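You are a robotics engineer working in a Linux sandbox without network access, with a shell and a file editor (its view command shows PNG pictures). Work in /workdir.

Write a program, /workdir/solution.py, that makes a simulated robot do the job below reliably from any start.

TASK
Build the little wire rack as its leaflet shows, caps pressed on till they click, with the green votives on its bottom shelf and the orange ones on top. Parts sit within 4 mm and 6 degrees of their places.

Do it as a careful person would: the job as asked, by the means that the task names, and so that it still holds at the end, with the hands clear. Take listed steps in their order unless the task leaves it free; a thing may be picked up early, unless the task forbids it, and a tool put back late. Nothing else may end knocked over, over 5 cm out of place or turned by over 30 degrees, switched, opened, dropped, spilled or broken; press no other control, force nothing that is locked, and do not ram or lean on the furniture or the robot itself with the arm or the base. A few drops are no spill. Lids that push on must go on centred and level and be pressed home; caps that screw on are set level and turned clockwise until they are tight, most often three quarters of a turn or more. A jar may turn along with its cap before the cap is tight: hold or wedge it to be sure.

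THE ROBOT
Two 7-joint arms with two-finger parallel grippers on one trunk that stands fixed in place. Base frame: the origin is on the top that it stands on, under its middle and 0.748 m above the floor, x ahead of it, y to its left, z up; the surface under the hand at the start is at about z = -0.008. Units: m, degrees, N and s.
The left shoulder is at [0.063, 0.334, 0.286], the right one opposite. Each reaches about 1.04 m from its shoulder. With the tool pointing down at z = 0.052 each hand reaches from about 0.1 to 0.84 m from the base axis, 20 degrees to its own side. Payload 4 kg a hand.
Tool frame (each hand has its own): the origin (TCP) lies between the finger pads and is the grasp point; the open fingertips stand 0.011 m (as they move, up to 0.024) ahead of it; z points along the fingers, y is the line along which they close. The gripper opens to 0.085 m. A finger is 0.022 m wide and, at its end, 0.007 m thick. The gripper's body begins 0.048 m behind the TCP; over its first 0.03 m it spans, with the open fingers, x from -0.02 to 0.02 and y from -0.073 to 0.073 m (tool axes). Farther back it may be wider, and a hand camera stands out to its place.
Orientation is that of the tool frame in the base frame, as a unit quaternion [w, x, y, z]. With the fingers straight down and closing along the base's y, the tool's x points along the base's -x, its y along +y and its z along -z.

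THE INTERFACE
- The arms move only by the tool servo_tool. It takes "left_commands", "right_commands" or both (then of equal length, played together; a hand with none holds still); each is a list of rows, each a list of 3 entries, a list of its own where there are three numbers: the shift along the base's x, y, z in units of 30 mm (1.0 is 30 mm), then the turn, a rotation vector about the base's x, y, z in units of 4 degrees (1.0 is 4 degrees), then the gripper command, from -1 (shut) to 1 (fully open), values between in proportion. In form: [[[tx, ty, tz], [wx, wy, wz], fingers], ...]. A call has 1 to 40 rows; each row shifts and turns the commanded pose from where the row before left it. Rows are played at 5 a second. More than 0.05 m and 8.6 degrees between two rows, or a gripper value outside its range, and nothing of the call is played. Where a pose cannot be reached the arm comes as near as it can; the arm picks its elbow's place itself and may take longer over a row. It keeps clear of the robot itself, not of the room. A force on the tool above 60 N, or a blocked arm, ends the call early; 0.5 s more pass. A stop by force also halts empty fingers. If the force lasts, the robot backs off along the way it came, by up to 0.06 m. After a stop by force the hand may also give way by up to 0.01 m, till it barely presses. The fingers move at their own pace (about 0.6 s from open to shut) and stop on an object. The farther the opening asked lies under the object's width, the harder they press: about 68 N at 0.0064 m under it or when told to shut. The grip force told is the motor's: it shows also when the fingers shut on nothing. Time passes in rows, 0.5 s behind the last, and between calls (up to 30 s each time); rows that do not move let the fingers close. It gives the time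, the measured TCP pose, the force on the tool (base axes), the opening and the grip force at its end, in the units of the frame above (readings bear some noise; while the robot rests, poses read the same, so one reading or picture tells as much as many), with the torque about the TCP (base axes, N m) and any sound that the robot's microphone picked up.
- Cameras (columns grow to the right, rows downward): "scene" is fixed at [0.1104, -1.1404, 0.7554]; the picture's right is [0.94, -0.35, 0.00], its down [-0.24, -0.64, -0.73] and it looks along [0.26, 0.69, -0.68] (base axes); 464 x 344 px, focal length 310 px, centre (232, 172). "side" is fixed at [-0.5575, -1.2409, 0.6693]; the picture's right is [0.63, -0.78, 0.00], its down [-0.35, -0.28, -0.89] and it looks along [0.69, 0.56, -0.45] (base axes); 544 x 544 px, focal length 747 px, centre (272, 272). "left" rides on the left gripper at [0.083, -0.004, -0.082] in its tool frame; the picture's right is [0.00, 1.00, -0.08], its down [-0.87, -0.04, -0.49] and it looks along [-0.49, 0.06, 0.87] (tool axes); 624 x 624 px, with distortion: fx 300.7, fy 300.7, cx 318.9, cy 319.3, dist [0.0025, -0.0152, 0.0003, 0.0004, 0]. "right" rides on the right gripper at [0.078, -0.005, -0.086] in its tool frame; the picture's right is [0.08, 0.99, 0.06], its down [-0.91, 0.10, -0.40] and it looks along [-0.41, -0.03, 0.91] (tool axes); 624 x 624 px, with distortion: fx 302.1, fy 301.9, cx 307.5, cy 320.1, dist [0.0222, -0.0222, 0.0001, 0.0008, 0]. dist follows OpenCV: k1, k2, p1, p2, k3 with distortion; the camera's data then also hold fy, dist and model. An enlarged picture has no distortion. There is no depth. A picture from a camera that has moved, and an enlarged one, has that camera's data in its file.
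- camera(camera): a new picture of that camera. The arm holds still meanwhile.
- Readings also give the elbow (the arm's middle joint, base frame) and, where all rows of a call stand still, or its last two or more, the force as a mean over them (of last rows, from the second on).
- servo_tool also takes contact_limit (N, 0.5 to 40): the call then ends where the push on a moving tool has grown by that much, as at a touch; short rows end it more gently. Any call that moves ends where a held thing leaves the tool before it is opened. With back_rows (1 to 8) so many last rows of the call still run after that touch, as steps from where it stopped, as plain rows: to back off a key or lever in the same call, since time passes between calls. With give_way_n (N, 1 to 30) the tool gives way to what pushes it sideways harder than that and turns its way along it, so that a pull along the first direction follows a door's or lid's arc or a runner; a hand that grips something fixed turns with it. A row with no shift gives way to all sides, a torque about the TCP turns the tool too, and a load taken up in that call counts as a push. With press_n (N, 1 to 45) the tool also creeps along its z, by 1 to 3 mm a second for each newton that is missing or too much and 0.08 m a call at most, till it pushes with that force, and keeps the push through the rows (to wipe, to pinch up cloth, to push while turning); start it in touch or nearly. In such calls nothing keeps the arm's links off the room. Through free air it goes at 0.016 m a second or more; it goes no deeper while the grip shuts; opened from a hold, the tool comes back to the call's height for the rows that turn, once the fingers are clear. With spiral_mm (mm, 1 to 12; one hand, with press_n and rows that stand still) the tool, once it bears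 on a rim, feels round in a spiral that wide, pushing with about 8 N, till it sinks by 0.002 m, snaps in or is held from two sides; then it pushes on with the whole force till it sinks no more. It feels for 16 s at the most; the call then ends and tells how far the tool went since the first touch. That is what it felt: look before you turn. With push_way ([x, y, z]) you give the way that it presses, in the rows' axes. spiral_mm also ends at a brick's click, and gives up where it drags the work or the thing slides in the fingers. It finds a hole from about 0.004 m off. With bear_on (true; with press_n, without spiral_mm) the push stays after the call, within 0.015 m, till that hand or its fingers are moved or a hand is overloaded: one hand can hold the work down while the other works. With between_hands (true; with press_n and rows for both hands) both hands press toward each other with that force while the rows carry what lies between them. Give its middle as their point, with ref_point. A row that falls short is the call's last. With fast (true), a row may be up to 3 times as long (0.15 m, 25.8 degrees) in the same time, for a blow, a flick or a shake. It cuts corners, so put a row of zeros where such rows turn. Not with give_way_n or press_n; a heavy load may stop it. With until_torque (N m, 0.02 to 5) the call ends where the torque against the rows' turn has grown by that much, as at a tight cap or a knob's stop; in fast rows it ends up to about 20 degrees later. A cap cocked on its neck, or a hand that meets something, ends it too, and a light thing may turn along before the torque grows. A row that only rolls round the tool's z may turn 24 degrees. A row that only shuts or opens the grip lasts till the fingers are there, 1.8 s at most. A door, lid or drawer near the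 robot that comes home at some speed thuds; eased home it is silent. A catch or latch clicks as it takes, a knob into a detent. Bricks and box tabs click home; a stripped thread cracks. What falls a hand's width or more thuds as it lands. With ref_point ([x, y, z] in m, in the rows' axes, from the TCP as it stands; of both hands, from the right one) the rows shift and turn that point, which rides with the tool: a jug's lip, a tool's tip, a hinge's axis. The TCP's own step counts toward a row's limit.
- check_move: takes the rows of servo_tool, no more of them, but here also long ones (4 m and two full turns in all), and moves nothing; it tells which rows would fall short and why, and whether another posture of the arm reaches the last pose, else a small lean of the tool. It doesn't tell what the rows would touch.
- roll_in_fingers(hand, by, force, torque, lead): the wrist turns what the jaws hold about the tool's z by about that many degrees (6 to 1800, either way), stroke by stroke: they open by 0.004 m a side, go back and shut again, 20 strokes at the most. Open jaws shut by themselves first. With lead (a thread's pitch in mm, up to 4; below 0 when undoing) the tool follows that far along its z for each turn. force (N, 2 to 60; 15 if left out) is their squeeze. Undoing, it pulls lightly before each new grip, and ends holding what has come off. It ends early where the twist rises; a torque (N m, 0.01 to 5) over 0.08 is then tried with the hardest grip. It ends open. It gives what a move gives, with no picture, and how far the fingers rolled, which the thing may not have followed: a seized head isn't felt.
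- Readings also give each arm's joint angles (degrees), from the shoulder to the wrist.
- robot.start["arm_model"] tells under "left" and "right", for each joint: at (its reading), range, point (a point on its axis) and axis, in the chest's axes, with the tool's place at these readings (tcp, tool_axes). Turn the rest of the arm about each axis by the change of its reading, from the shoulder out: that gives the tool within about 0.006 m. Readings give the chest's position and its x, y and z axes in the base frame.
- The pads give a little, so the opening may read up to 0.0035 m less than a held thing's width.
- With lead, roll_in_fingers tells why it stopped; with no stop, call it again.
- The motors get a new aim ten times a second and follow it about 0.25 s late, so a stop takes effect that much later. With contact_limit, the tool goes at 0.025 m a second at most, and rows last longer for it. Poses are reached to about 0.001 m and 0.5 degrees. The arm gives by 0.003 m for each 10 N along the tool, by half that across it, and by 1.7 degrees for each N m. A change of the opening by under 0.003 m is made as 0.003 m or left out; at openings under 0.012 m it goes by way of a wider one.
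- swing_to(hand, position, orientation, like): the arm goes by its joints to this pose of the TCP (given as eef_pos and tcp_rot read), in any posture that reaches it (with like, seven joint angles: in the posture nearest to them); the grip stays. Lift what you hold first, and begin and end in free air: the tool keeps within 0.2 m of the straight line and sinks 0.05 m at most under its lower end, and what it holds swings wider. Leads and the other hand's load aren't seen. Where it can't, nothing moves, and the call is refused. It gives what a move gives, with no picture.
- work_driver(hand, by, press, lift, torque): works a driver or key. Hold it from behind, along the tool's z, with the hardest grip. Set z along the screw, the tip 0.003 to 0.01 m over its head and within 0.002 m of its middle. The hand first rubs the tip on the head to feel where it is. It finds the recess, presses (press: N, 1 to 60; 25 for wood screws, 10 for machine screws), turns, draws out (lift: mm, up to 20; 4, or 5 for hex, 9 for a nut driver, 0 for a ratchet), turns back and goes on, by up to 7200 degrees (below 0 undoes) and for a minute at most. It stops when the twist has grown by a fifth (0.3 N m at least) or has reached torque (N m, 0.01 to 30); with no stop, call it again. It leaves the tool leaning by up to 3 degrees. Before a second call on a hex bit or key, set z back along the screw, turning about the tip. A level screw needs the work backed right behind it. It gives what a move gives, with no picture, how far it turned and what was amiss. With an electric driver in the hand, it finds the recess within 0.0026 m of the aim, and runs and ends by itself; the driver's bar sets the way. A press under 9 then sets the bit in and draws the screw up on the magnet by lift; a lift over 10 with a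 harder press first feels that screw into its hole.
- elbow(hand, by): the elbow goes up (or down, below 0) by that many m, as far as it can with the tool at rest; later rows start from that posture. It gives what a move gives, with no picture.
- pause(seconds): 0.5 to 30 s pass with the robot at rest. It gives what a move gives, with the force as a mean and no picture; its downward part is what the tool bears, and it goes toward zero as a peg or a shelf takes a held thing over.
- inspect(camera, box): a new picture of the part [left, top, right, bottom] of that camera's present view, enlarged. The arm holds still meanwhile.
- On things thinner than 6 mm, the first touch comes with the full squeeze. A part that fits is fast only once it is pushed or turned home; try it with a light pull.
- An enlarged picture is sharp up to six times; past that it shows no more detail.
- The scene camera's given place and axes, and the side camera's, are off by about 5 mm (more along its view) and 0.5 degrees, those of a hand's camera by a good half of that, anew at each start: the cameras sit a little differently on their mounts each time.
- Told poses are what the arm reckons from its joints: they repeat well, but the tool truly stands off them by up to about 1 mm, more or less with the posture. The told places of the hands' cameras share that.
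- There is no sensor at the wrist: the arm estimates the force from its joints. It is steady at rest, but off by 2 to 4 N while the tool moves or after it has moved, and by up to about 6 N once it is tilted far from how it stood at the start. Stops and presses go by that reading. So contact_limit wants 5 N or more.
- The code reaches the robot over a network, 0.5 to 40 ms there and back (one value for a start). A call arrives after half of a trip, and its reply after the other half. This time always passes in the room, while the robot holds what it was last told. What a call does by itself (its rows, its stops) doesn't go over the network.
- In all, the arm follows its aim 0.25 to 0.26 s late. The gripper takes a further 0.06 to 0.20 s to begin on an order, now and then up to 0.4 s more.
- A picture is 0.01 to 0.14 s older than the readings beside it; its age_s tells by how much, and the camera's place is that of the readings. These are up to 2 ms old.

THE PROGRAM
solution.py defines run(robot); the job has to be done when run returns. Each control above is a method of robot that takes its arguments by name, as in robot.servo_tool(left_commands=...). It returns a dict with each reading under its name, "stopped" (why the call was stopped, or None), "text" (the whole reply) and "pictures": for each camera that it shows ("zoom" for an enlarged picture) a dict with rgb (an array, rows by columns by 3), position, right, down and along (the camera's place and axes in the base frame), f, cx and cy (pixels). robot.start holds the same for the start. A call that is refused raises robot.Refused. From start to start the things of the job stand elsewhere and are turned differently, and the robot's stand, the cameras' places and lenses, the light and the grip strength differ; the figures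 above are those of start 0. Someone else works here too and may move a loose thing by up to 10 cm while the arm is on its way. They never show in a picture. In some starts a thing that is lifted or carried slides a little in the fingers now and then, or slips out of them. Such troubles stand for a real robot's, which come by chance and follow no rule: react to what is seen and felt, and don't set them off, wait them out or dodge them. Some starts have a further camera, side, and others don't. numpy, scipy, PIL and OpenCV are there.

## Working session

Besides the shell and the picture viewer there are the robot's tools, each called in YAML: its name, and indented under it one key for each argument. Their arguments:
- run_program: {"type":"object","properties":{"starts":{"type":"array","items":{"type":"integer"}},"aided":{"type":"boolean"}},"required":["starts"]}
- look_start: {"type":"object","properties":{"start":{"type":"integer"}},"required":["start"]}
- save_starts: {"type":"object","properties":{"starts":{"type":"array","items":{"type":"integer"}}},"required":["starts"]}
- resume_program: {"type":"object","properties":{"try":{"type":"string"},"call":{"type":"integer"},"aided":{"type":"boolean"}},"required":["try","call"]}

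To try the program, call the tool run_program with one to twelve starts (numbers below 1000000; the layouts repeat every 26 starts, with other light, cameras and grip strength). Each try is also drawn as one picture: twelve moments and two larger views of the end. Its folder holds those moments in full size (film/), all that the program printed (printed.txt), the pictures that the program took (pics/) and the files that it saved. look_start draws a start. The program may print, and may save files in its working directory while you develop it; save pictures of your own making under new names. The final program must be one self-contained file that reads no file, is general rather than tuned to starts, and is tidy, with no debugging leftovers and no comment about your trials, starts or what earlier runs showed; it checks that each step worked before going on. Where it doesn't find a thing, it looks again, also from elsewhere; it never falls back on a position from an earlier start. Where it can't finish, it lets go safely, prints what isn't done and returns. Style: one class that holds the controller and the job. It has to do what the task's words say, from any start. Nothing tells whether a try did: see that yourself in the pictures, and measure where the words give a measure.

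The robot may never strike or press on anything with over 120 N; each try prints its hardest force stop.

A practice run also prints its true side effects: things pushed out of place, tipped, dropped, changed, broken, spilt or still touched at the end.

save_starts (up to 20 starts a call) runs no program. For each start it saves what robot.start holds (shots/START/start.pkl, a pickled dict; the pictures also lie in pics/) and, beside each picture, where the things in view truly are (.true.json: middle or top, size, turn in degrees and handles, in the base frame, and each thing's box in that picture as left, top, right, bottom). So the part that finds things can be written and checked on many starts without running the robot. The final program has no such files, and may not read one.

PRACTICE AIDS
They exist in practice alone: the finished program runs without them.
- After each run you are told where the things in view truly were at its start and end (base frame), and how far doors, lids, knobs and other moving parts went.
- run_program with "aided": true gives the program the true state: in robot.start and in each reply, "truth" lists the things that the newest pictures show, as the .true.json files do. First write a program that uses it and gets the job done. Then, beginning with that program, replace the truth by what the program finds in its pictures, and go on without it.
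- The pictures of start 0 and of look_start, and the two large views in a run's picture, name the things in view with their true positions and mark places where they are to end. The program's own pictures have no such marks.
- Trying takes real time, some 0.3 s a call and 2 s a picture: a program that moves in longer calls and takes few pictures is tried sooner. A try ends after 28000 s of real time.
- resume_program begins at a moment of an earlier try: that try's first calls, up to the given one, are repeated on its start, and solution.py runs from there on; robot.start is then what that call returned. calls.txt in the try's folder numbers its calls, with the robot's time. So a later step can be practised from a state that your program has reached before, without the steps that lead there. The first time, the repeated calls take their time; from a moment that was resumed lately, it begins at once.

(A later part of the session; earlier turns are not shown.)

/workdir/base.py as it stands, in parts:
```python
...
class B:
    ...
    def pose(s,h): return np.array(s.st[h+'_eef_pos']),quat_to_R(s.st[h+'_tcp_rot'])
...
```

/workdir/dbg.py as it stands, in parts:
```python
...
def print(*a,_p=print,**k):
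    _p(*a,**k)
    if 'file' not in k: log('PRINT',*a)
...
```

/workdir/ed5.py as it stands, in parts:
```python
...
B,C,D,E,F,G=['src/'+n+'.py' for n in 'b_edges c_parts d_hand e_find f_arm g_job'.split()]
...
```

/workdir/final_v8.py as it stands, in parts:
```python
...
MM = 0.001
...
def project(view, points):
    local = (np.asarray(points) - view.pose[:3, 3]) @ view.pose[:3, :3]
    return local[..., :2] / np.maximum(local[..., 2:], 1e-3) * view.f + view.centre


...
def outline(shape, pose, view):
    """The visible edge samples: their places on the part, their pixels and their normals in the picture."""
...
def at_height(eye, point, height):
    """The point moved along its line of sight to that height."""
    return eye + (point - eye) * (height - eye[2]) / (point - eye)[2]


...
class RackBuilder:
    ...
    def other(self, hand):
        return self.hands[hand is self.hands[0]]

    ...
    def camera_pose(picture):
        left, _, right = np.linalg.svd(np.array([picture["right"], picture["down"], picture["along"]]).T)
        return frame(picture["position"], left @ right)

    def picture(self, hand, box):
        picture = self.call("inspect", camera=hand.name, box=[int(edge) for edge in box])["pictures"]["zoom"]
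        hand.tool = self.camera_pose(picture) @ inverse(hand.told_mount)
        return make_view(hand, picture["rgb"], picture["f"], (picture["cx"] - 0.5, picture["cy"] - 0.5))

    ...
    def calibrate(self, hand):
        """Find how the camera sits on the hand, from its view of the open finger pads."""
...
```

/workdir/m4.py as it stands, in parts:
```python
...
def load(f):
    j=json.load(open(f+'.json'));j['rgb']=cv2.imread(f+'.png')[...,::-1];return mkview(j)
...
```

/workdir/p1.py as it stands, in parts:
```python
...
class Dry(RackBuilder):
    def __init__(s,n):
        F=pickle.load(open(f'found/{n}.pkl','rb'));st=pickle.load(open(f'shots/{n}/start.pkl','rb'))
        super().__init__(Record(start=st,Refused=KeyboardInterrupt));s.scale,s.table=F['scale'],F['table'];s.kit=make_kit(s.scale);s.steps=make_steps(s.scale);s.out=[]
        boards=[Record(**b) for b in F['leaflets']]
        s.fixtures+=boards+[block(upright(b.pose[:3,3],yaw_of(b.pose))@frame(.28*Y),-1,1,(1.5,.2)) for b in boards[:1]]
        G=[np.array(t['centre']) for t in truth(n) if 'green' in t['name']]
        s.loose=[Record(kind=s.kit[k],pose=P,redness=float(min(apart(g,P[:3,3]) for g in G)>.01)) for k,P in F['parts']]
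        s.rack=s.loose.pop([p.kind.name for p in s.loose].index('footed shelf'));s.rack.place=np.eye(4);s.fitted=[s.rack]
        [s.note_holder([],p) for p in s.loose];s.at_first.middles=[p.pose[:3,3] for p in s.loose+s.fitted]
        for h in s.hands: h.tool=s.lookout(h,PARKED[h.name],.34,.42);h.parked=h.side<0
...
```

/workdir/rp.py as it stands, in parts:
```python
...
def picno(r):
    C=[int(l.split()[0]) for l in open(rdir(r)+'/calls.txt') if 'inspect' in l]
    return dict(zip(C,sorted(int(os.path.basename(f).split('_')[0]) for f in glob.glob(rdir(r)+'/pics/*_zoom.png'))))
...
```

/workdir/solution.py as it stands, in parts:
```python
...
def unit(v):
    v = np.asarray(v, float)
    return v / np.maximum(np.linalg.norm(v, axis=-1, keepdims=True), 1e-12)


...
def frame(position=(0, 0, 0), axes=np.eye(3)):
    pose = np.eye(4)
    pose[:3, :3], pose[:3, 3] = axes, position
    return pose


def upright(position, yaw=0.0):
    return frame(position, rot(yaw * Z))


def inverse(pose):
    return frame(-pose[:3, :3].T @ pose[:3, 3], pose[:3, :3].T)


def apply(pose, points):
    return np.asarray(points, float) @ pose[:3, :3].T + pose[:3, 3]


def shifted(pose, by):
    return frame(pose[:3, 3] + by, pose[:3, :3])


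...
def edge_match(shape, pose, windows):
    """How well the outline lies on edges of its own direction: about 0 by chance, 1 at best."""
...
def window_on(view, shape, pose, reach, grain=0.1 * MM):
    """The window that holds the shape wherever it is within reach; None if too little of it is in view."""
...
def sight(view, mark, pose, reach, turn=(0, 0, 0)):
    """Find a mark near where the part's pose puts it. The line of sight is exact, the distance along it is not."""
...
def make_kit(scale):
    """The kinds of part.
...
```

View /workdir/v/b.png

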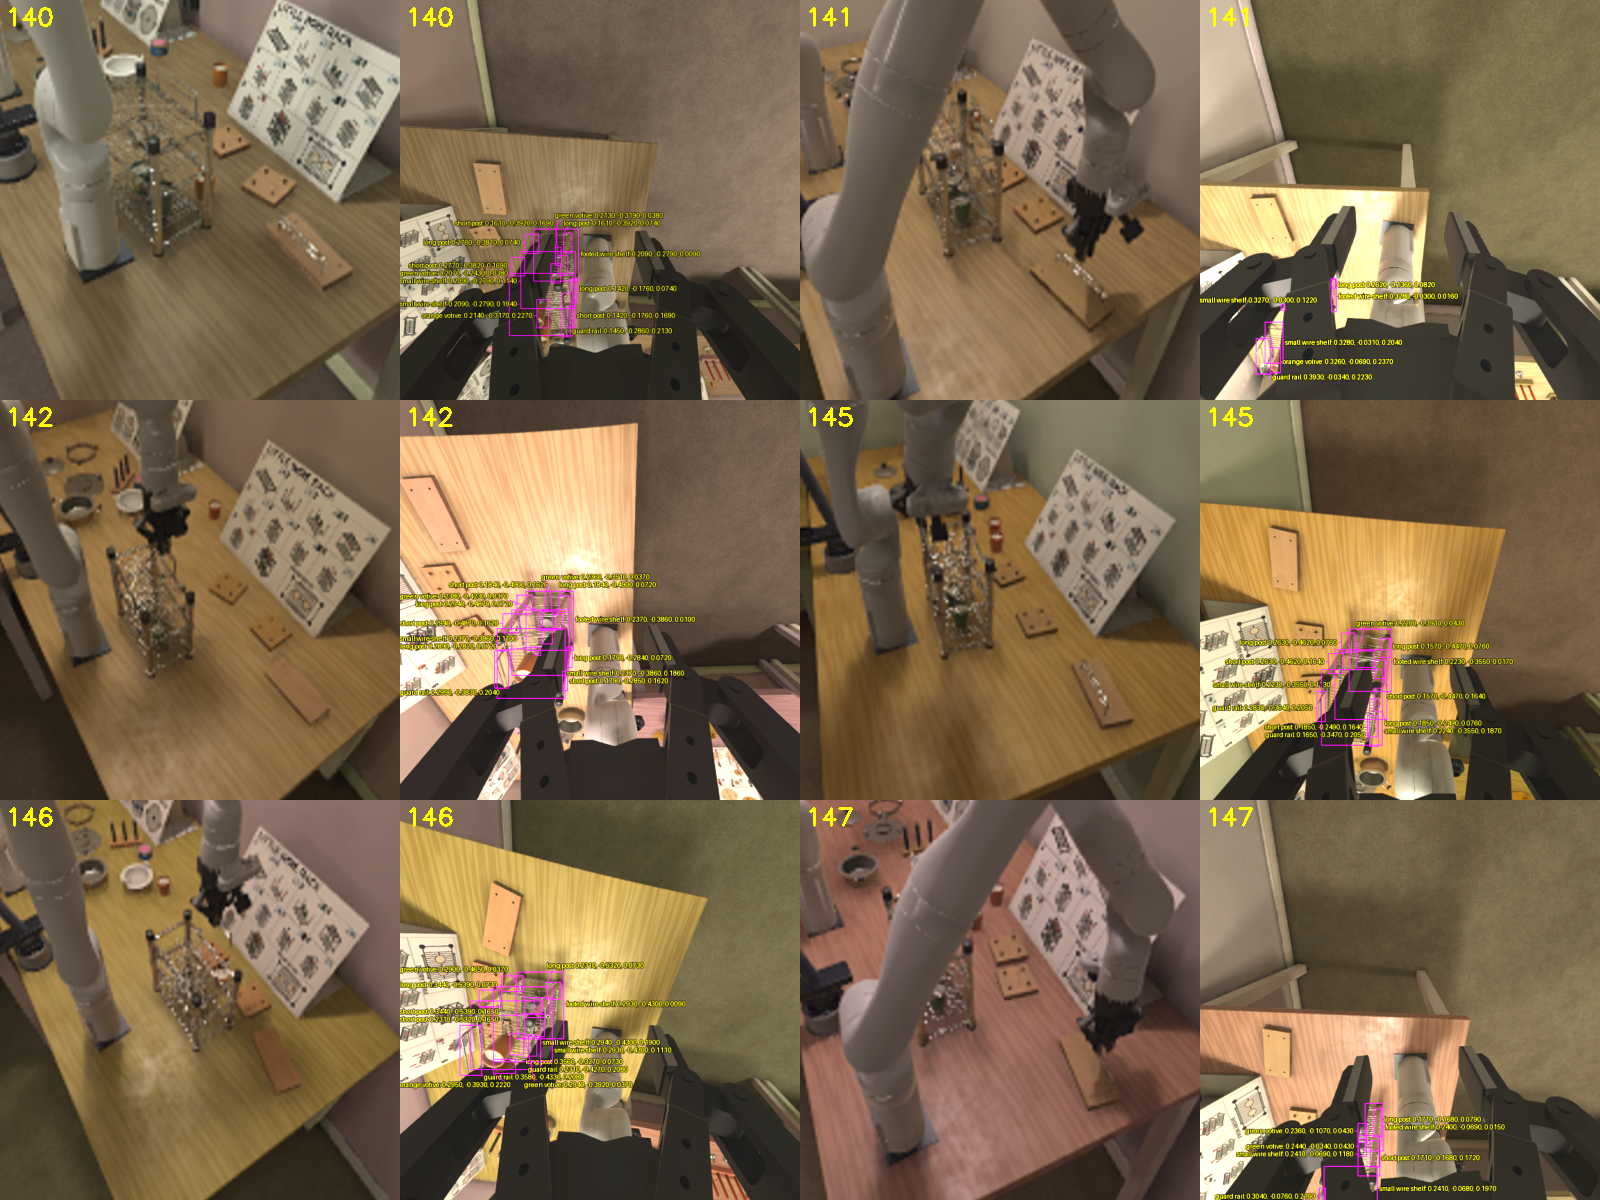

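```bash
cd /workdir && cat > m10.py <<'E'
import io,contextlib,glob,json,itertools,cv2,numpy as np
with contextlib.redirect_stdout(io.StringIO()): from m9 import D
from final_v8 import *
def view(f):
    j=json.load(open(f[:-3]+'json'));rgb=cv2.imread(f)[...,::-1].copy()
    return Record(rgb=rgb,pose=RackBuilder.camera_pose(j),f=j['f'],centre=np.array((j['cx']-.5,j['cy']-.5)))
rows=[];E=[]
for s,t in D.items():
    r,L,S,H,R,V=[np.array(x.split(),float) for x in t.split('|')];L,V=L.reshape(-1,3),V.reshape(-1,3);S=S.reshape(-1,3)
    c=lambda A:A[:,0]+1j*A[:,1]
    o=c(L).mean();loc=(c(L)-o)*np.exp(-1j*np.radians(r[2]));nom=105*np.sign(loc.real)+56j*np.sign(loc.imag)
    g=((c(L)-o)*nom.conj()).sum()/(abs(nom)**2).sum();k=abs(g)
    oo=np.array([o,o,c(S).mean()]);want=oo+g*36*np.sign(((c(V)-o)/g).real);err=c(V)-want
    fs=sorted(glob.glob(f'runs/{39 if s==137 else 41:03d}_start{s}/pics/*_zoom.png'))[-10:];W=[view(fs[i]) for i in (0,1,2,3,6,9)]
    a=W[-1].pose[:3,2];cam=-(a[0]+1j*a[1]);cam/=abs(cam)
    print(s,'err base',np.round(err,1),'orange in cam dir',np.round(err[2]/cam,1),'cam',int(np.angle(cam,deg=True)));E+=list(err)
    row=[]
    for i,v in enumerate(W):
        im=v.rgb[...,::-1].astype(np.float32);im=np.clip(im*(120/max(np.median(im.max(2)),30)),0,255).astype(np.uint8).copy()
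        for sg in (1,-1) if i>3 else ():
            p=oo[2]+g*36*sg+22*k*np.exp(1j*np.arange(0,6.28,.2));P=np.c_[p.real,p.imag,np.full(len(p),V[2,2]+25*k)]*MM
            for q in project(v,P): cv2.circle(im,tuple(np.round(q).astype(int).tolist()),5,(0,255,0),-1)
        im=cv2.resize(im,(135,135),interpolation=cv2.INTER_AREA)
        if not i: cv2.putText(im,str(s),(3,18),0,.6,(0,255,255),2)
        row.append(im)
    rows.append(np.hstack(row))
rows+=[rows[0]*0]*(len(rows)%2);cv2.imwrite('v/b.png',np.vstack([np.hstack(rows[i:i+2]) for i in range(0,len(rows),2)]))
E=np.array(E);print('mean',E.mean().round(2),'rms',np.sqrt((abs(E)**2).mean()).round(2),np.sort(abs(E))[-6:].round(1))
E
python m10.py
```

```text
137 err base [ 0.2-0.5j  1.3-0.5j -0.3+0.3j] orange in cam dir (0.2+0.4j) cam 77
138 err base [0. -2.1j 1.5-0.9j 1.5-0.9j] orange in cam dir (1.7+0.2j) cam -37
139 err base [1. +0.5j 0.5-0.j  0.2+0.5j] orange in cam dir (0.6-0.1j) cam 75
140 err base [1.3-1.2j 0.7-3.3j 1.5-1.1j] orange in cam dir (0.1-1.8j) cam 50
141 err base [-1.1-0.9j -0.9-2.1j  0.9-0.4j] orange in cam dir (1+0.3j) cam -43
142 err base [0.7-2.j  0.3-0.5j 1.3-0.3j] orange in cam dir (1.2+0.7j) cam -43
143 err base [ 0.4+0.9j -0.9-0.4j -0.8-1.1j] orange in cam dir (0.6-1.3j) cam -63
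144 err base [-0.6-2.4j -1.4+0.4j -1.4+0.4j] orange in cam dir (-0.5+1.3j) cam 52
145 err base [0.5-0.4j 1. -1.6j 1.3+1.3j] orange in cam dir (-0.5+1.7j) cam -60
146 err base [-1.4+1.j  -1.6+1.5j -0.3+0.5j] orange in cam dir (-0.6+0.1j) cam -50
147 err base [-0.-1.7j -1.-1.3j  0.+0.7j] orange in cam dir (0.7-0.1j) cam 98
148 err base [ 0.4-1.7j -0.4-0.8j  2.4-0.8j] orange in cam dir (0.6-2.4j) cam 57
149 err base [-0.1+0.1j  0.1-0.1j  0.9+1.1j] orange in cam dir (1.4+0.1j) cam 46
mean (0.2-0.51j) rms 1.56 [2.1 2.2 2.3 2.4 2.5 3.4]
```

View /workdir/v/b.png

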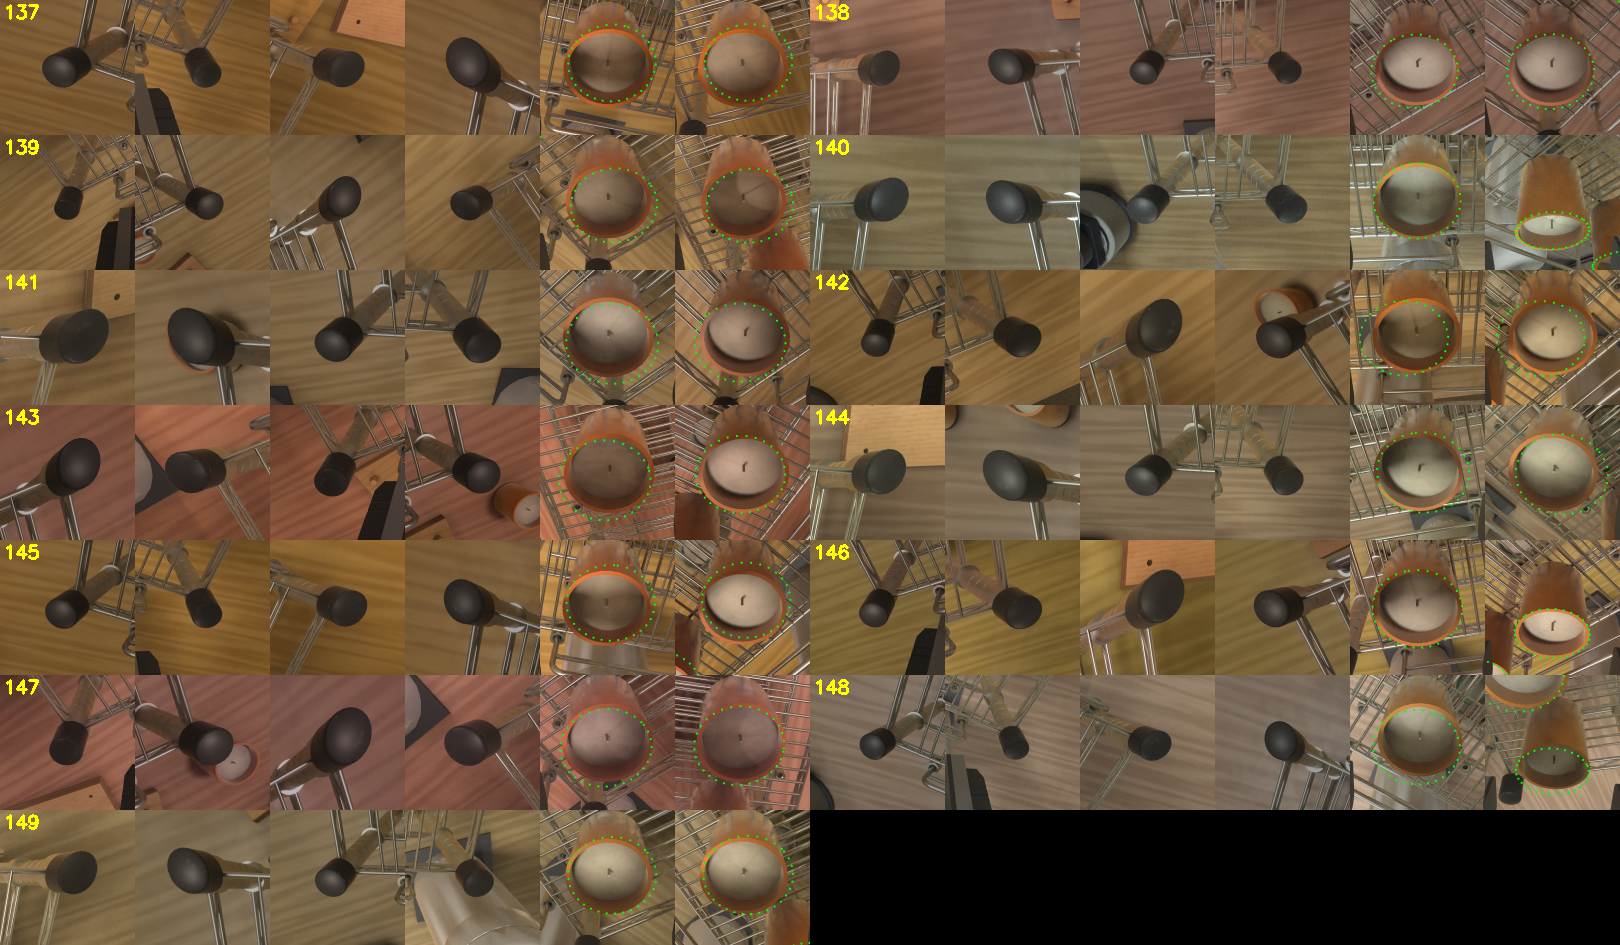

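```bash
cd /workdir && cat > m11.py <<'E'
import io,contextlib,glob,json,cv2,numpy as np
with contextlib.redirect_stdout(io.StringIO()): from m10 import D,view
from final_v8 import *
for s,t in D.items():
    r,L,S,H,R,V=[np.array(x.split(),float) for x in t.split('|')];L,V,S=L.reshape(-1,3),V.reshape(-1,3),S.reshape(-1,3)
    c=lambda A:A[:,0]+1j*A[:,1]
    o=c(L).mean();loc=(c(L)-o)*np.exp(-1j*np.radians(r[2]));nom=105*np.sign(loc.real)+56j*np.sign(loc.imag)
    g=((c(L)-o)*nom.conj()).sum()/(abs(nom)**2).sum();k=abs(g);top=c(S).mean();known=np.sign(((c(V)[2]-o)/g).real)
    fs=sorted(glob.glob(f'runs/{39 if s==137 else 41:03d}_start{s}/pics/*_zoom.png'));W=[view(fs[-4]),view(fs[-1])]
    mark=make_kit(k)['votive'].marks[0];z=V[2,2]-25*k;p=top-g*36*known
    P=[np.r_[V[2,:2],z]*MM,np.r_[p.real,p.imag,z]*MM];rim=50*k*MM*Z
    off=lambda v,p:np.linalg.norm(project(v,p+rim/2)-len(v.rgb)/2)
    if off(W[0],P[0])>off(W[1],P[0]): W=W[::-1]
    px=[]
    for v,p in zip(W,P):
        v.hidden=np.zeros(v.rgb.shape[:2],np.uint8);q=sight(v,mark,frame(p),8*MM,np.zeros(3));px.append(project(v,q.pose[:3,3]+rim))
    ray=lambda v,u:np.r_[(u-v.centre)/v.f,1]
    a=apply(inverse(W[0].pose),P[0]+rim);bias=ray(W[0],px[0])*a[2]-a
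    e=W[1].pose[:3,3]-W[1].pose[:3,:3]@bias;d=W[1].pose[:3,:3]@ray(W[1],px[1]);hit=e+d*((P[1]+rim)[2]-e[2])/d[2]
    print(s,'other orange votive off by %.1f mm'%(np.linalg.norm((hit-P[1])[:2])/MM),'view slope %.2f'%(-unit(d)[2]))
E
python m11.py; cmp solution.py final_v8.py && cmp solution.py runs/041_start149/solution.py && echo "solution.py is the tested clean file"; sed -n 1,17p solution.py; cat runs/039*/printed.txt runs/041*/printed.txt | sort | uniq -c
```

```text
137 other orange votive off by 0.8 mm view slope 0.86
138 other orange votive off by 2.2 mm view slope 0.86
139 other orange votive off by 0.8 mm view slope 0.85
140 other orange votive off by 1.0 mm view slope 0.49
141 other orange votive off by 5.4 mm view slope 0.87
142 other orange votive off by 0.6 mm view slope 0.85
143 other orange votive off by 4.7 mm view slope 0.87
144 other orange votive off by 3.1 mm view slope 0.87
145 other orange votive off by 1.2 mm view slope 0.82
146 other orange votive off by 1.4 mm view slope 0.64
147 other orange votive off by 1.9 mm view slope 0.85
148 other orange votive off by 2.7 mm view slope 0.63
149 other orange votive off by 1.3 mm view slope 0.86
solution.py is the tested clean file
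"""Build the little wire rack and stock it with its votives."""
import contextlib
import functools
import itertools
from types import SimpleNamespace as Record

import cv2
import numpy as np
from scipy import ndimage
from scipy.optimize import least_squares
from scipy.spatial.transform import Rotation

MM = 0.001
DEG = np.pi / 180
X, Y, Z = np.eye(3)


      2 Setback: a cap is not where it should be; looking again.
      1 Setback: a rail slipped out of the fingers; looking again.
      1 Setback: a rail would not go into its place; looking again.
      1 Setback: a shelf is not where it should be; looking again.
      1 Setback: a shelf slipped out of the fingers; looking again.
      1 Setback: a votive is not where it should be; looking again.
     13 The rack is built and stocked.
```

```bash
cd /workdir; cat rr.py; grep -n "^def sight" -A48 src/b_edges.py | head -90; grep -n "^def fit_edges" -A34 src/b_edges.py; grep -n "^def consensus" -B22 -A16 src/b_edges.py; grep -n "^def find_tool" -A22 src/d_hand.py; grep -n "^def make_view" -A16 src/d_hand.py
```

```text
# perception replay for clean runs
from cl import *
class Fake:
    class Refused(Exception): pass
    def __init__(s,r):
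        s.r=r;s.start=pickle.load(open(f'shots/{r.split("start")[1]}/start.pkl','rb'));s.next=None;s.no=picno(r)
    def inspect(s,camera,box):
        n=s.no[s.next];s.next+=1;j=json.load(open(f'{rdir(s.r)}/pics/{n:03d}_zoom.json'));j['rgb']=cv2.imread(f'{rdir(s.r)}/pics/{n:03d}_zoom.png')[...,::-1].copy();return dict(pictures=dict(zoom=j))
def groups(r):
    G=[]
    for c in picno(r):
        if G and G[-1][-1]==c-1: G[-1].append(c)
        else: G.append([c])
    return G
def view(B,h,c,w=.085):
    B.robot.next=c;h.width=w;return B.picture(h,[0]*4)
def replay(r):
    B=RackBuilder(Fake(r));f=f'cache_{r}.pkl'
    if os.path.exists(f):
        ms,B.scale,B.table,B.fixtures=pickle.load(open(f,'rb'));B.kit,B.steps=make_kit(B.scale),make_steps(B.scale)
        for h,m in zip(B.hands,ms): h.mount=m
        return B
    G=groups(r);V=[];k=-1
    for g in G[:sum(map(len,ROUNDS.values()))]:
        if len(g)==8: k+=1;h=B.hands[k];view(B,h,g[0]);B.robot.next=g[0];B.calibrate(h)
        V.append(stitched([view(B,h,c) for c in g[-6:]]))
    B.size_up(V);pickle.dump(([h.mount for h in B.hands],B.scale,B.table,B.fixtures),open(f,'wb'));return B
def p6(T): return np.r_[T[:3,3]/MM,rotvec(T[:3,:3])/DEG].round(2)
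def draw(v,items):
    im=v.rgb[...,::-1].astype(np.float32);im=np.clip(im*(120/max(np.median(im.max(2)),40)),0,255).astype(np.uint8).copy()
    for (sh,T),col in zip(items,[(0,255,0),(0,0,255),(255,255,0)]):
        for p in outline(sh,T,v)[1]: cv2.circle(im,tuple(np.round(p*16).astype(int).tolist()),16,col,-1,cv2.LINE_AA,4)
    return im
np.set_printoptions(suppress=True,linewidth=200)
197:def sight(view, mark, pose, reach, turn=(0, 0, 0)):
198-    """Find a mark near where the part's pose puts it. The line of sight is exact, the distance along it is not."""
199-    shape, pose = mark.shape, pose @ frame(mark.offset)
200-    coarse = window_on(view, shape, pose, reach, max(0.25 * MM, reach / 50))
201-    best = None
202-    for _, guess in best_shifts(coarse, shape, pose, reach) if coarse else []:
203-        slack = (*[15 * MM] * 3, *turn)
204-        guess = fit_edges(shape, guess, [coarse], slack, (2, 1.2))
205-        fine = window_on(view, shape, guess, MM) if coarse.f < view.f else coarse
206-        if fine is None:
207-            continue
208-        if fine is not coarse:
209-            guess = fit_edges(shape, guess, [fine], slack, (2, 1.2))
210-        match = edge_match(shape, guess, [fine])
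211-        if best is None or match > best.match:
212-            best = Record(pose=guess, point=guess[:3, 3], eye=view.pose[:3, 3], offset=mark.offset, match=match)
213-    return best
214-
215-
216-def miss(sighting, point):
217-    """How far the point lies off the line of sight, as a vector."""
218-    way, gap = unit(sighting.point - sighting.eye), point - sighting.point
219-    return gap - (gap @ way) * way
220-
221-
222-def at_height(eye, point, height):
223-    """The point moved along its line of sight to that height."""
224-    return eye + (point - eye) * (height - eye[2]) / (point - eye)[2]
225-
226-
227-def meeting(a, b):
228-    """The point where two lines of sight come nearest to each other, and their distance there."""
229-    rays = np.c_[a.point - a.eye, b.point - b.eye]
230-    points = np.c_[a.eye, b.eye] + rays * np.linalg.lstsq(rays * (1, -1), b.eye - a.eye, rcond=None)[0]
231-    return points.mean(1), np.linalg.norm(np.diff(points))
232-
233-
234-def settle(pose, sightings, slack, pivot=np.eye(4), noise=0.15 * MM):
235-    """The pose near the given one that explains the sightings of the part's marks."""
236-    def misfit(step):
237-        placed, terms = nudged(pose, step * slack, pivot), [step]
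238-        for seen in sightings:
239-            point, ray = apply(placed, seen.offset), seen.point - seen.eye
240-            terms += [miss(seen, point) / noise, [(point - seen.point) @ ray / (0.012 * ray @ ray)]]
241-        return np.concatenate(terms)
242-
243-    step = least_squares(misfit, np.zeros(6), loss="soft_l1", f_scale=2.0, xtol=1e-4).x
244-    return nudged(pose, step * slack, pivot)
245-
--
267:def sight_slid(view, mark, pose, turn):
268-    """Sightings of a mark on a part that may have slid down between the fingers."""
269-    tries = [sight(view, mark, shifted(pose, -slid * MM * Z), 5 * MM, turn) for slid in range(-6, 35, 3)]
270-    return [seen for seen in tries if seen and seen.match > 0.35]
271-
272-
273:def sight_tipped(view, mark, pose):
274-    """Sightings of a mark on a shelf that may have tipped in the fingers."""
275-    tips, turn = [np.zeros(3), *(12 * DEG * bearing(way * DEG) for way in range(0, 360, 60))], (8 * DEG, 8 * DEG, 0)
276-    tries = [sight(view, mark, nudged(pose, np.r_[-4 * MM * Z, tip], frame(mark.offset)), 0.014, turn) for tip in tips]
277-    tries += [sight(view, mark, seen.pose @ frame(-mark.offset), 2 * MM, turn) for seen in tries if seen]
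278-    return [seen for seen in tries if seen and seen.match > 0.5]
279-
280-
281-def held_pose(shots, kind, pose, tool):
282-    """The pose of a part that may have moved between the fingers, or None. shots: views, each with its mark."""
283-    alone = len(kind.held) == 1
284-    tries = [sight_slid(*shot, pose, kind.play[3:]) if alone else sight_tipped(*shot, pose) for shot in shots]
285-    sightings = [max(group, key=lambda seen: seen.match) for group in tries if group]
286-    across = unit(np.cross(tool[:3, 1], Z))
287-    pivot = inverse(pose) @ frame(tool[:3, 3], np.c_[across, np.cross(Z, across), Z])
288-    found = consensus(pose, sightings, kind.play, pivot=pivot)
289-    if found is None or np.linalg.norm(((found - pose) @ pivot)[:3, 3]) > 1.8 * MM:
290-        found = consensus(pose, sightings, kind.play * (1, 1, 40, 1, 1, 1), pivot=pivot)
291-    if found is None or alone:
292-        return found
293-    windows = [window for view, _ in shots if (window := window_on(view, kind.whole, found, MM))]
294-    return fit_edges(kind.whole, found, windows, kind.play, pivot=pivot)
125:def fit_edges(shape, pose, windows, slack, spans=(3, 2, 1.2), pivot=np.eye(4)):
126-    """Move the pose till the outline lies on edges. slack: the shifts and turns to expect."""
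127-    slack, moved = np.asarray(slack, float), np.zeros(6)
128-    for span in spans:
129-        slopes, gaps, weights = [], [], []
130-        for window in windows:
131-            points, pixels, normals = outline(shape, pose, window)
132-            if len(points) == 0:
133-                continue
134-            gap, clear = nearest_edges(window, pixels, normals, span)
135-            depth = (apply(pose, points) - window.pose[:3, 3]) @ window.pose[:3, 2]
136-            pull = np.c_[normals * window.f, -((pixels - window.centre) * normals).sum(1)] / depth[:, None]
137-            pull = pull @ window.pose[:3, :3].T @ (pose @ pivot)[:3, :3]
138-            slopes.append(np.c_[pull, np.cross(apply(inverse(pivot), points), pull)] * slack)
139-            gaps.append(gap)
140-            weights.append(clear)
141-        if not gaps:
142-            break
143-        slope, gap, clear = np.vstack(slopes), np.concatenate(gaps), np.concatenate(weights)
144-        step = np.zeros(6)
145-        for _ in range(5):
146-            weight = clear / (1 + ((gap - slope @ step) / (0.5 * span)) ** 2)
147-            step = np.linalg.solve(slope.T @ (slope * weight[:, None]) + np.eye(6), slope.T @ (weight * gap) - moved)
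148-        moved += step
149-        pose = nudged(pose, step * slack, pivot)
150-    return pose
151-
152-
153-def edge_match(shape, pose, windows):
154-    """How well the outline lies on edges of its own direction: about 0 by chance, 1 at best."""
155-    total, count = 0.0, 0
156-    for window in windows:
157-        _, pixels, normals = outline(shape, pose, window)
158-        if len(pixels):
159-            total += float((sample(window.field, pixels[None])[0] * doubled(normals)).sum())
231-    return points.mean(1), np.linalg.norm(np.diff(points))
232-
233-
234-def settle(pose, sightings, slack, pivot=np.eye(4), noise=0.15 * MM):
235-    """The pose near the given one that explains the sightings of the part's marks."""
236-    def misfit(step):
237-        placed, terms = nudged(pose, step * slack, pivot), [step]
238-        for seen in sightings:
239-            point, ray = apply(placed, seen.offset), seen.point - seen.eye
240-            terms += [miss(seen, point) / noise, [(point - seen.point) @ ray / (0.012 * ray @ ray)]]
241-        return np.concatenate(terms)
242-
243-    step = least_squares(misfit, np.zeros(6), loss="soft_l1", f_scale=2.0, xtol=1e-4).x
244-    return nudged(pose, step * slack, pivot)
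245-
246-
247-def agrees(sighting, pose, within):
248-    """Whether the sighting fits the part's pose, in its direction and in its apparent size."""
249-    point, ray = apply(pose, sighting.offset), sighting.point - sighting.eye
250-    return np.linalg.norm(miss(sighting, point)) < within and abs((point - sighting.point) @ ray) < 0.035 * ray @ ray
251-
252-
253:def consensus(pose, sightings, slack, needed=1, pivot=np.eye(4)):
254-    """The pose that enough of the sightings agree on, or None."""
255-    sightings = list(sightings)
256-    if sightings:
257-        pose = shifted(sightings[0].pose, (pose @ pivot - sightings[0].pose @ pivot)[:3, 3])
258-    while len(sightings) >= needed:
259-        found = settle(pose, sightings, slack, pivot)
260-        fits = [agrees(seen, found, MM) for seen in sightings]
261-        if all(fits):
262-            return found
263-        sightings.pop(int(np.argmin([seen.match + fit for seen, fit in zip(sightings, fits)])))
264-    return None
265-
266-
267-def sight_slid(view, mark, pose, turn):
268-    """Sightings of a mark on a part that may have slid down between the fingers."""
269-    tries = [sight(view, mark, shifted(pose, -slid * MM * Z), 5 * MM, turn) for slid in range(-6, 35, 3)]
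45:def find_tool(views):
46-    """Where the tool truly is, from views of its two open pads that are posed in the told tool frame."""
47-    pads = make_shape(rods=pad_edges(1) + pad_edges(-1), spacing=0.8)
48-    for farther in (0, 3, -3, 6, -6, 9, -9):
49-        pose, sightings = frame(farther * MM * views[0].pose[:3, 2]), []
50-        for view, side in zip(views, (1, -1)):
51-            middle = np.array([5, 45 * side, -5])
52-            pad = make_shape(rods=[(a - middle, b - middle, 0) for a, b, _ in pad_edges(side)], spacing=1)
53-            sightings.append(sight(view, Record(shape=pad, offset=middle * MM), pose, 10 * MM))
54-        pose = settle(pose, list(filter(None, sightings)), [10 * MM] * 3 + [0] * 3)
55-        windows = list(filter(None, (window_on(view, pads, pose, 2 * MM) for view in views)))
56-        pose = fit_edges(pads, pose, windows, [3 * MM] * 3 + [0.3 * DEG] * 3, (8, 5, 3, 2, 1.2, 1.2))
57-        if len(windows) == 2 and edge_match(pads, pose, windows) > 0.8:
58-            return pose
59-    return None
60-
61-
62-def halved(view):
63-    return amended(view, rgb=cv2.pyrDown(view.rgb), hidden=view.hidden[::2, ::2].copy(), f=view.f / 2,
64-                   centre=view.centre / 2)
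65-
66-
67-def stitched(tiles):
27:def make_view(hand, rgb, f, centre):
28-    view = Record(rgb=rgb, pose=hand.tool @ hand.mount, f=f, centre=np.array(centre),
29-                  hidden=np.zeros(rgb.shape[:2], np.uint8))
30-    for hull in hand_hulls(hand.width)[:11]:
31-        corners = cv2.convexHull(np.clip(project(view, apply(hand.tool, hull)), -2e4, 2e4).astype(np.int32))
32-        cv2.fillConvexPoly(view.hidden, corners, 1)
33-        cv2.polylines(view.hidden, [corners], True, 1, 1 + int(f / 120))
34-    return view
35-
36-
37-def pad_edges(side):
38-    """The edges of one open finger pad that the hand camera sees, in the tool frame (mm)."""
39-    face, inner, outer = side * 42.6, side * 44.1, side * 49.13
40-    return [((-11, face, 7), (-11, face, -25), 0), ((-7, face, 11), (7, face, 11), 0),
41-            ((11, inner, 7), (11, inner, -25), 0), ((11, outer, 7), (11, outer, -25), 0),
42-            ((11, side * 44.6, -26.5), (11, side * 48.6, -26.5), 0), ((10, inner, 8.9), (10, side * 48.1, 8.9), 0)]
43-
```

save_starts:
  starts: [137,138,139,140,141,142,143,144,145,146,147,148,149]

```text
shots/137: start.pkl, pics/000_scene.true.json, pics/000_right.true.json, pics/000_left.true.json, pics/000_side.true.json
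shots/138: start.pkl, pics/000_scene.true.json, pics/000_right.true.json, pics/000_left.true.json, pics/000_side.true.json
shots/139: start.pkl, pics/000_scene.true.json, pics/000_right.true.json, pics/000_left.true.json, pics/000_side.true.json
shots/140: start.pkl, pics/000_scene.true.json, pics/000_right.true.json, pics/000_left.true.json, pics/000_side.true.json
shots/141: start.pkl, pics/000_scene.true.json, pics/000_right.true.json, pics/000_left.true.json, pics/000_side.true.json
shots/142: start.pkl, pics/000_scene.true.json, pics/000_right.true.json, pics/000_left.true.json, pics/000_side.true.json
shots/143: start.pkl, pics/000_scene.true.json, pics/000_right.true.json, pics/000_left.true.json, pics/000_side.true.json
shots/144: start.pkl, pics/000_scene.true.json, pics/000_right.true.json, pics/000_left.true.json, pics/000_side.true.json
shots/145: start.pkl, pics/000_scene.true.json, pics/000_right.true.json, pics/000_left.true.json, pics/000_side.true.json
shots/146: start.pkl, pics/000_scene.true.json, pics/000_right.true.json, pics/000_left.true.json, pics/000_side.true.json
shots/147: start.pkl, pics/000_scene.true.json, pics/000_right.true.json, pics/000_left.true.json, pics/000_side.true.json
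shots/148: start.pkl, pics/000_scene.true.json, pics/000_right.true.json, pics/000_left.true.json, pics/000_side.true.json
shots/149: start.pkl, pics/000_scene.true.json, pics/000_right.true.json, pics/000_left.true.json, pics/000_side.true.json
```

```bash
cd /workdir; f=$(ls runs/041_start141/pics/*_zoom.json | tail -1); cat $f; echo; cat > m12.py <<'E'
import io,contextlib,glob,json,pickle,cv2,numpy as np
with contextlib.redirect_stdout(io.StringIO()): from m9 import D
from final_v8 import *
np.set_printoptions(precision=1,suppress=True,linewidth=200)
class Fake:
    class Refused(Exception): pass
    def __init__(s,n,d):
        s.start=pickle.load(open(f'shots/{n}/start.pkl','rb'));s.fs=sorted(glob.glob(d+'/pics/*_zoom.png'));s.i=0
    def inspect(s,camera,box):
        f=s.fs[s.i];s.i+=1;j=json.load(open(f[:-3]+'json'));j['rgb']=cv2.imread(f)[...,::-1].copy();s.last=j;return dict(pictures=dict(zoom=j))
ims=[]
for s,t in D.items():
    d=f'runs/{39 if s==137 else 41:03d}_start{s}'
    r,L,S,H,R,V=[np.array(x.split(),float) for x in t.split('|')];L,V,S=L.reshape(-1,3),V.reshape(-1,3),S.reshape(-1,3)
    c=lambda A:A[:,0]+1j*A[:,1]
    o=c(L).mean();loc=(c(L)-o)*np.exp(-1j*np.radians(r[2]));nom=105*np.sign(loc.real)+56j*np.sign(loc.imag)
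    g=((c(L)-o)*nom.conj()).sum()/(abs(nom)**2).sum();k=abs(g);top=c(S).mean();known=np.sign(((c(V)[2]-o)/g).real)
    B=RackBuilder(Fake(s,d));calls=[int(l.split()[0]) for l in open(d+'/calls.txt') if 'inspect' in l]
    G=[list(x) for _,x in itertools.groupby(enumerate(calls),key=lambda p:p[1]-p[0])]
    for h,grp in zip(B.hands,[x for x in G[:12] if len(x)==8]):
        B.robot.i=grp[0][0];B.picture(h,[0]*4);B.robot.i=grp[0][0];B.calibrate(h);assert h.mount is not h.told_mount
    mark=make_kit(k)['votive'].marks[0];z=V[2,2]-25*k;out=[]
    for i in (-4,-1):
        j=json.load(open(B.robot.fs[i][:-3]+'json'))
        # the zoom's focal length and centre follow from its camera's lens and a whole-pixel box
        def odd(h):
            w=624*h.lens[1]/j['f'];q=j['f']/h.lens[1];x=np.r_[w/2,np.array(h.lens[2])-np.array([j['cx'],j['cy']])/q];return abs(x-x.round()).sum()
        h=min(B.hands,key=odd);h.width=.056;B.robot.i=i;v=B.picture(h,[0]*4)
        P={sg:np.r_[(top+g*36*sg).real,(top+g*36*sg).imag,z]*MM for sg in (1,-1)};rim=50*k*MM*Z
        sg=min(P,key=lambda a:np.linalg.norm(project(v,P[a]+rim/2)-len(v.rgb)/2))
        q=sight(v,mark,frame(P[sg]),8*MM);hit=at_height(q.eye,q.point+rim,(P[sg]+rim)[2]);e=(hit-P[sg])[:2]/MM
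        out.append(f'{h.name} ({odd(h):.2f} vs {odd(B.other(h)):.2f}) '+(f'listed: seen {e} true {V[2,:2]-P[sg][:2]/MM}' if sg==known else f'UNLISTED off {np.linalg.norm(e):.1f} {e}'))
        if s in (141,143,144):
            im=v.rgb[...,::-1].astype(np.float32);im=np.clip(im*(120/max(np.median(im.max(2)),30)),0,255).astype(np.uint8).copy()
            for p in outline(mark.shape,frame(P[sg]),v)[1]: cv2.circle(im,tuple(np.round(p).astype(int).tolist()),2,(0,255,0),-1)
            cv2.putText(im,f'{s} {h.name} '+('listed' if sg==known else 'unlisted'),(5,35),0,1.2,(0,255,255),2);ims.append(cv2.resize(im,(400,400),interpolation=cv2.INTER_AREA))
    print(s,' | '.join(out))
cv2.imwrite('v/b.png',np.hstack([np.vstack(ims[i:i+2]) for i in (0,2,4)]))
E
python m12.py
```

```text
{"position": [0.3821, -0.0526, 0.3946], "right": [-0.6921, -0.7218, 0.0074], "down": [-0.6283, 0.6074, 0.4863], "along": [-0.3556, 0.332, -0.8737], "f": 1394.0, "cx": 369.8, "cy": 305.8, "age_s": 0.106}
137 right (0.18 vs 1.00) UNLISTED off 1.4 [-0.4 -1.3] | right (0.18 vs 1.11) listed: seen [-0.2 -0.9] true [-0.3  0.3]
138 right (0.22 vs 1.05) listed: seen [ 1.7 -1.2] true [ 1.5 -0.9] | right (0.24 vs 1.15) UNLISTED off 2.5 [ 2.1 -1.2]
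139 right (0.09 vs 0.48) UNLISTED off 0.2 [0.2 0. ] | right (0.09 vs 0.48) listed: seen [-0.1  0.1] true [0.2 0.5]
140 right (0.26 vs 1.19) listed: seen [ 1.2 -1. ] true [ 1.5 -1.1] | right (0.36 vs 1.25) UNLISTED off 0.7 [0.7 0.3]
141 right (0.08 vs 0.39) listed: seen [ 0.7 -1.3] true [ 0.9 -0.4] | left (0.49 vs 0.79) UNLISTED off 2.4 [-1.  -2.2]
142 right (0.07 vs 0.44) listed: seen [1.7 0.1] true [ 1.3 -0.3] | right (0.07 vs 0.40) UNLISTED off 1.0 [ 0.9 -0.4]
143 left (0.67 vs 0.79) UNLISTED off 4.6 [2.4 3.9] | left (0.42 vs 0.87) listed: seen [ 0.3 -0.9] true [-0.8 -1.1]
144 right (0.22 vs 1.18) listed: seen [-2.2  0.4] true [-1.4  0.4] | right (0.13 vs 1.33) UNLISTED off 2.2 [-2.2  0.2]
145 right (0.65 vs 0.99) listed: seen [2.  1.5] true [1.3 1.3] | right (0.67 vs 0.99) UNLISTED off 1.7 [ 1.7 -0.1]
146 right (0.36 vs 0.50) listed: seen [-1.   1.3] true [-0.3  0.5] | left (0.69 vs 0.77) UNLISTED off 2.7 [ 1.7 -2. ]
147 right (0.25 vs 0.69) UNLISTED off 1.1 [0.7 0.9] | right (0.28 vs 0.56) listed: seen [0.  0.1] true [0.  0.7]
148 right (0.45 vs 0.93) listed: seen [ 2.5 -0.8] true [ 2.4 -0.8] | right (0.57 vs 0.62) UNLISTED off 1.8 [1.6 0.9]
149 right (0.72 vs 0.88) UNLISTED off 1.1 [1.  0.4] | right (0.55 vs 0.92) listed: seen [0.8 0.8] true [0.9 1.1]
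```

View /workdir/v/b.png

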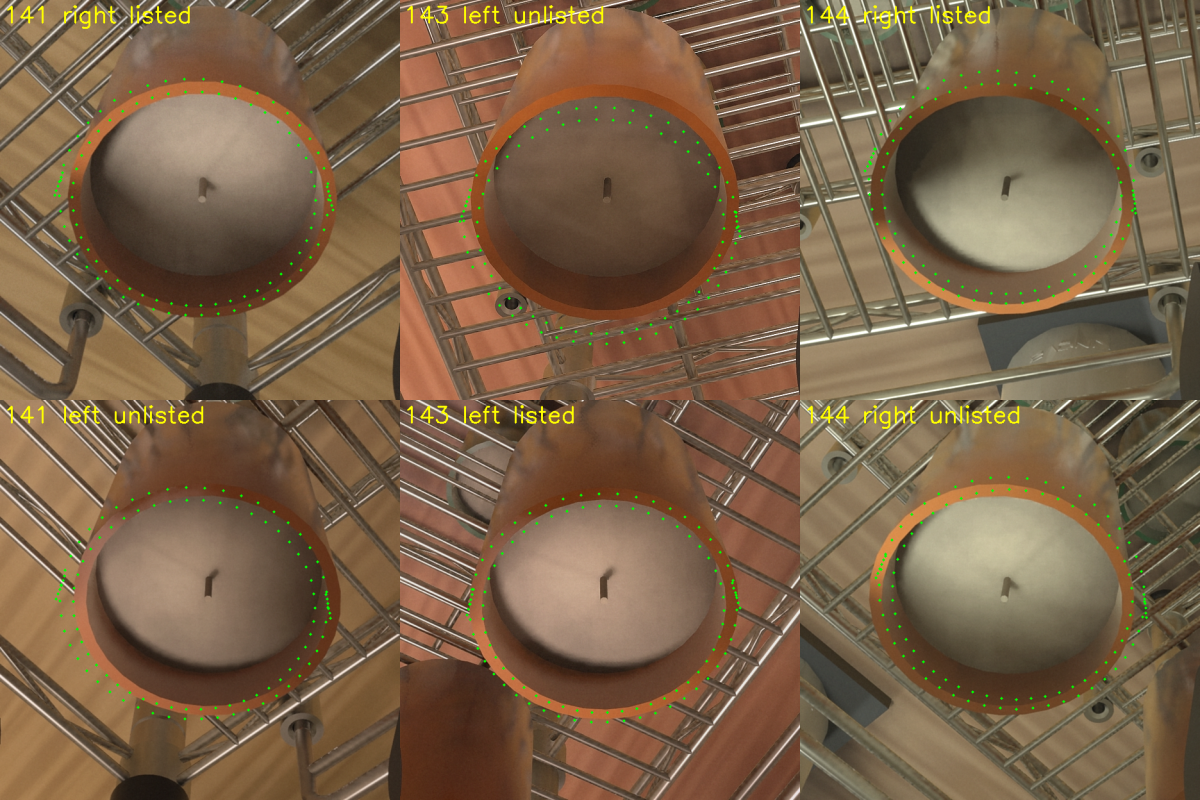

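```bash
cd /workdir && sed -n '1,/assert h.mount/p' m12.py | sed 's/^for s,t in D.items():/for s,t in [(n,D[n]) for n in (141,143,146)]:/' > m13.py && cat >> m13.py <<'E'
    K=make_kit(k);mark=K['votive'].marks[0];z=V[2,2]-25*k;rim=50*k*MM*Z
    shelf=upright(np.r_[top.real,top.imag,z-14*k]*MM,np.angle(g));place=np.r_[-36*known*k,0,14*k]*MM
    for h in B.hands:
        h.width=.056;B.robot.i=-4 if s==143 else -1;v=B.picture(h,[0]*4);P=apply(shelf,place)
        q=sight(v,mark,frame(P),8*MM);hit=at_height(q.eye,q.point+rim,(P+rim)[2])
        a=np.arange(0,6.3,.2);ring=np.c_[np.cos(a),np.sin(a),0*a]*23.5*k*MM+hit
        cv2.fillConvexPoly(v.hidden,cv2.convexHull(project(v,np.r_[ring,ring-rim]).astype(np.int32)),1)
        sh=K['shelf'].whole;w=window_on(v,sh,shelf,8*MM)
        T=max((shifted(shelf,np.r_[x,y,0]*MM) for x in np.arange(-6,6.1,.3) for y in np.arange(-6,6.1,.3)),key=lambda T:edge_match(sh,T,[w]))
        print(s,'taken as',h.name,': shelf seen off truth by',(T-shelf)[:2,3]/MM,'match %.2f'%edge_match(sh,T,[w]),'| votive vs true rack %.1f'%(np.linalg.norm((hit-P)[:2])/MM),'| vs shelf in same picture %.1f mm'%(np.linalg.norm((hit-apply(T,place))[:2])/MM))
        im=v.rgb[...,::-1].astype(np.float32);im=np.clip(im*(120/max(np.median(im.max(2)),30)),0,255).astype(np.uint8).copy()
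        for p in outline(sh,shelf,v)[1]: cv2.circle(im,tuple(np.round(p).astype(int).tolist()),2,(255,255,0),-1)
        v.hidden[:]=0
        for p in outline(mark.shape,frame(P),v)[1]: cv2.circle(im,tuple(np.round(p).astype(int).tolist()),2,(0,255,0),-1)
        cv2.putText(im,f'{s} as {h.name}',(5,35),0,1.2,(0,255,255),2)
        if s==143: ims.append(im)
cv2.imwrite('v/b.png',np.hstack(ims))
E
python m13.py; cmp solution.py final_v8.py && cmp solution.py runs/041_start149/solution.py && echo "solution.py is the tested clean file"
```

```text
141 taken as right : shelf seen off truth by [-5.1 -2.4] match 0.24 | votive vs true rack 5.9 | vs shelf in same picture 1.1 mm
141 taken as left : shelf seen off truth by [-0.9 -0.9] match 0.26 | votive vs true rack 2.4 | vs shelf in same picture 1.3 mm
143 taken as right : shelf seen off truth by [-3.3  0.6] match 0.30 | votive vs true rack 0.9 | vs shelf in same picture 4.1 mm
143 taken as left : shelf seen off truth by [1.2 4.8] match 0.21 | votive vs true rack 4.6 | vs shelf in same picture 1.5 mm
146 taken as right : shelf seen off truth by [-0.6  0.9] match 0.31 | votive vs true rack 2.7 | vs shelf in same picture 1.7 mm
146 taken as left : shelf seen off truth by [ 1.8 -3.9] match 0.30 | votive vs true rack 2.7 | vs shelf in same picture 1.9 mm
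solution.py is the tested clean file
```

View /workdir/v/b.png

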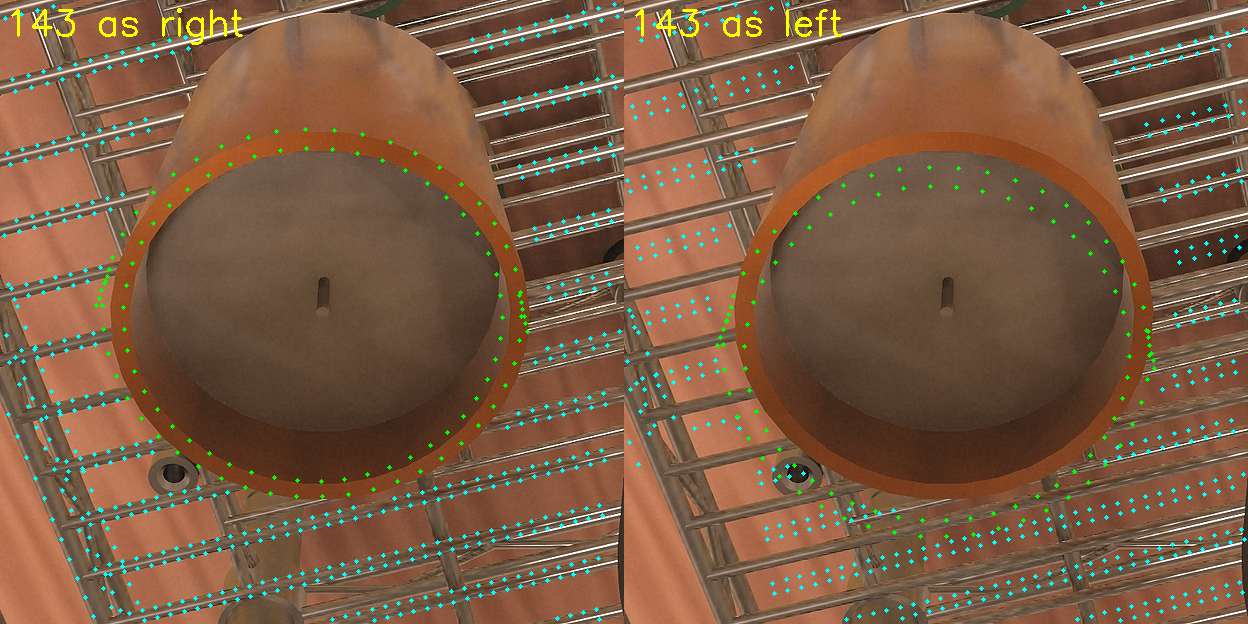

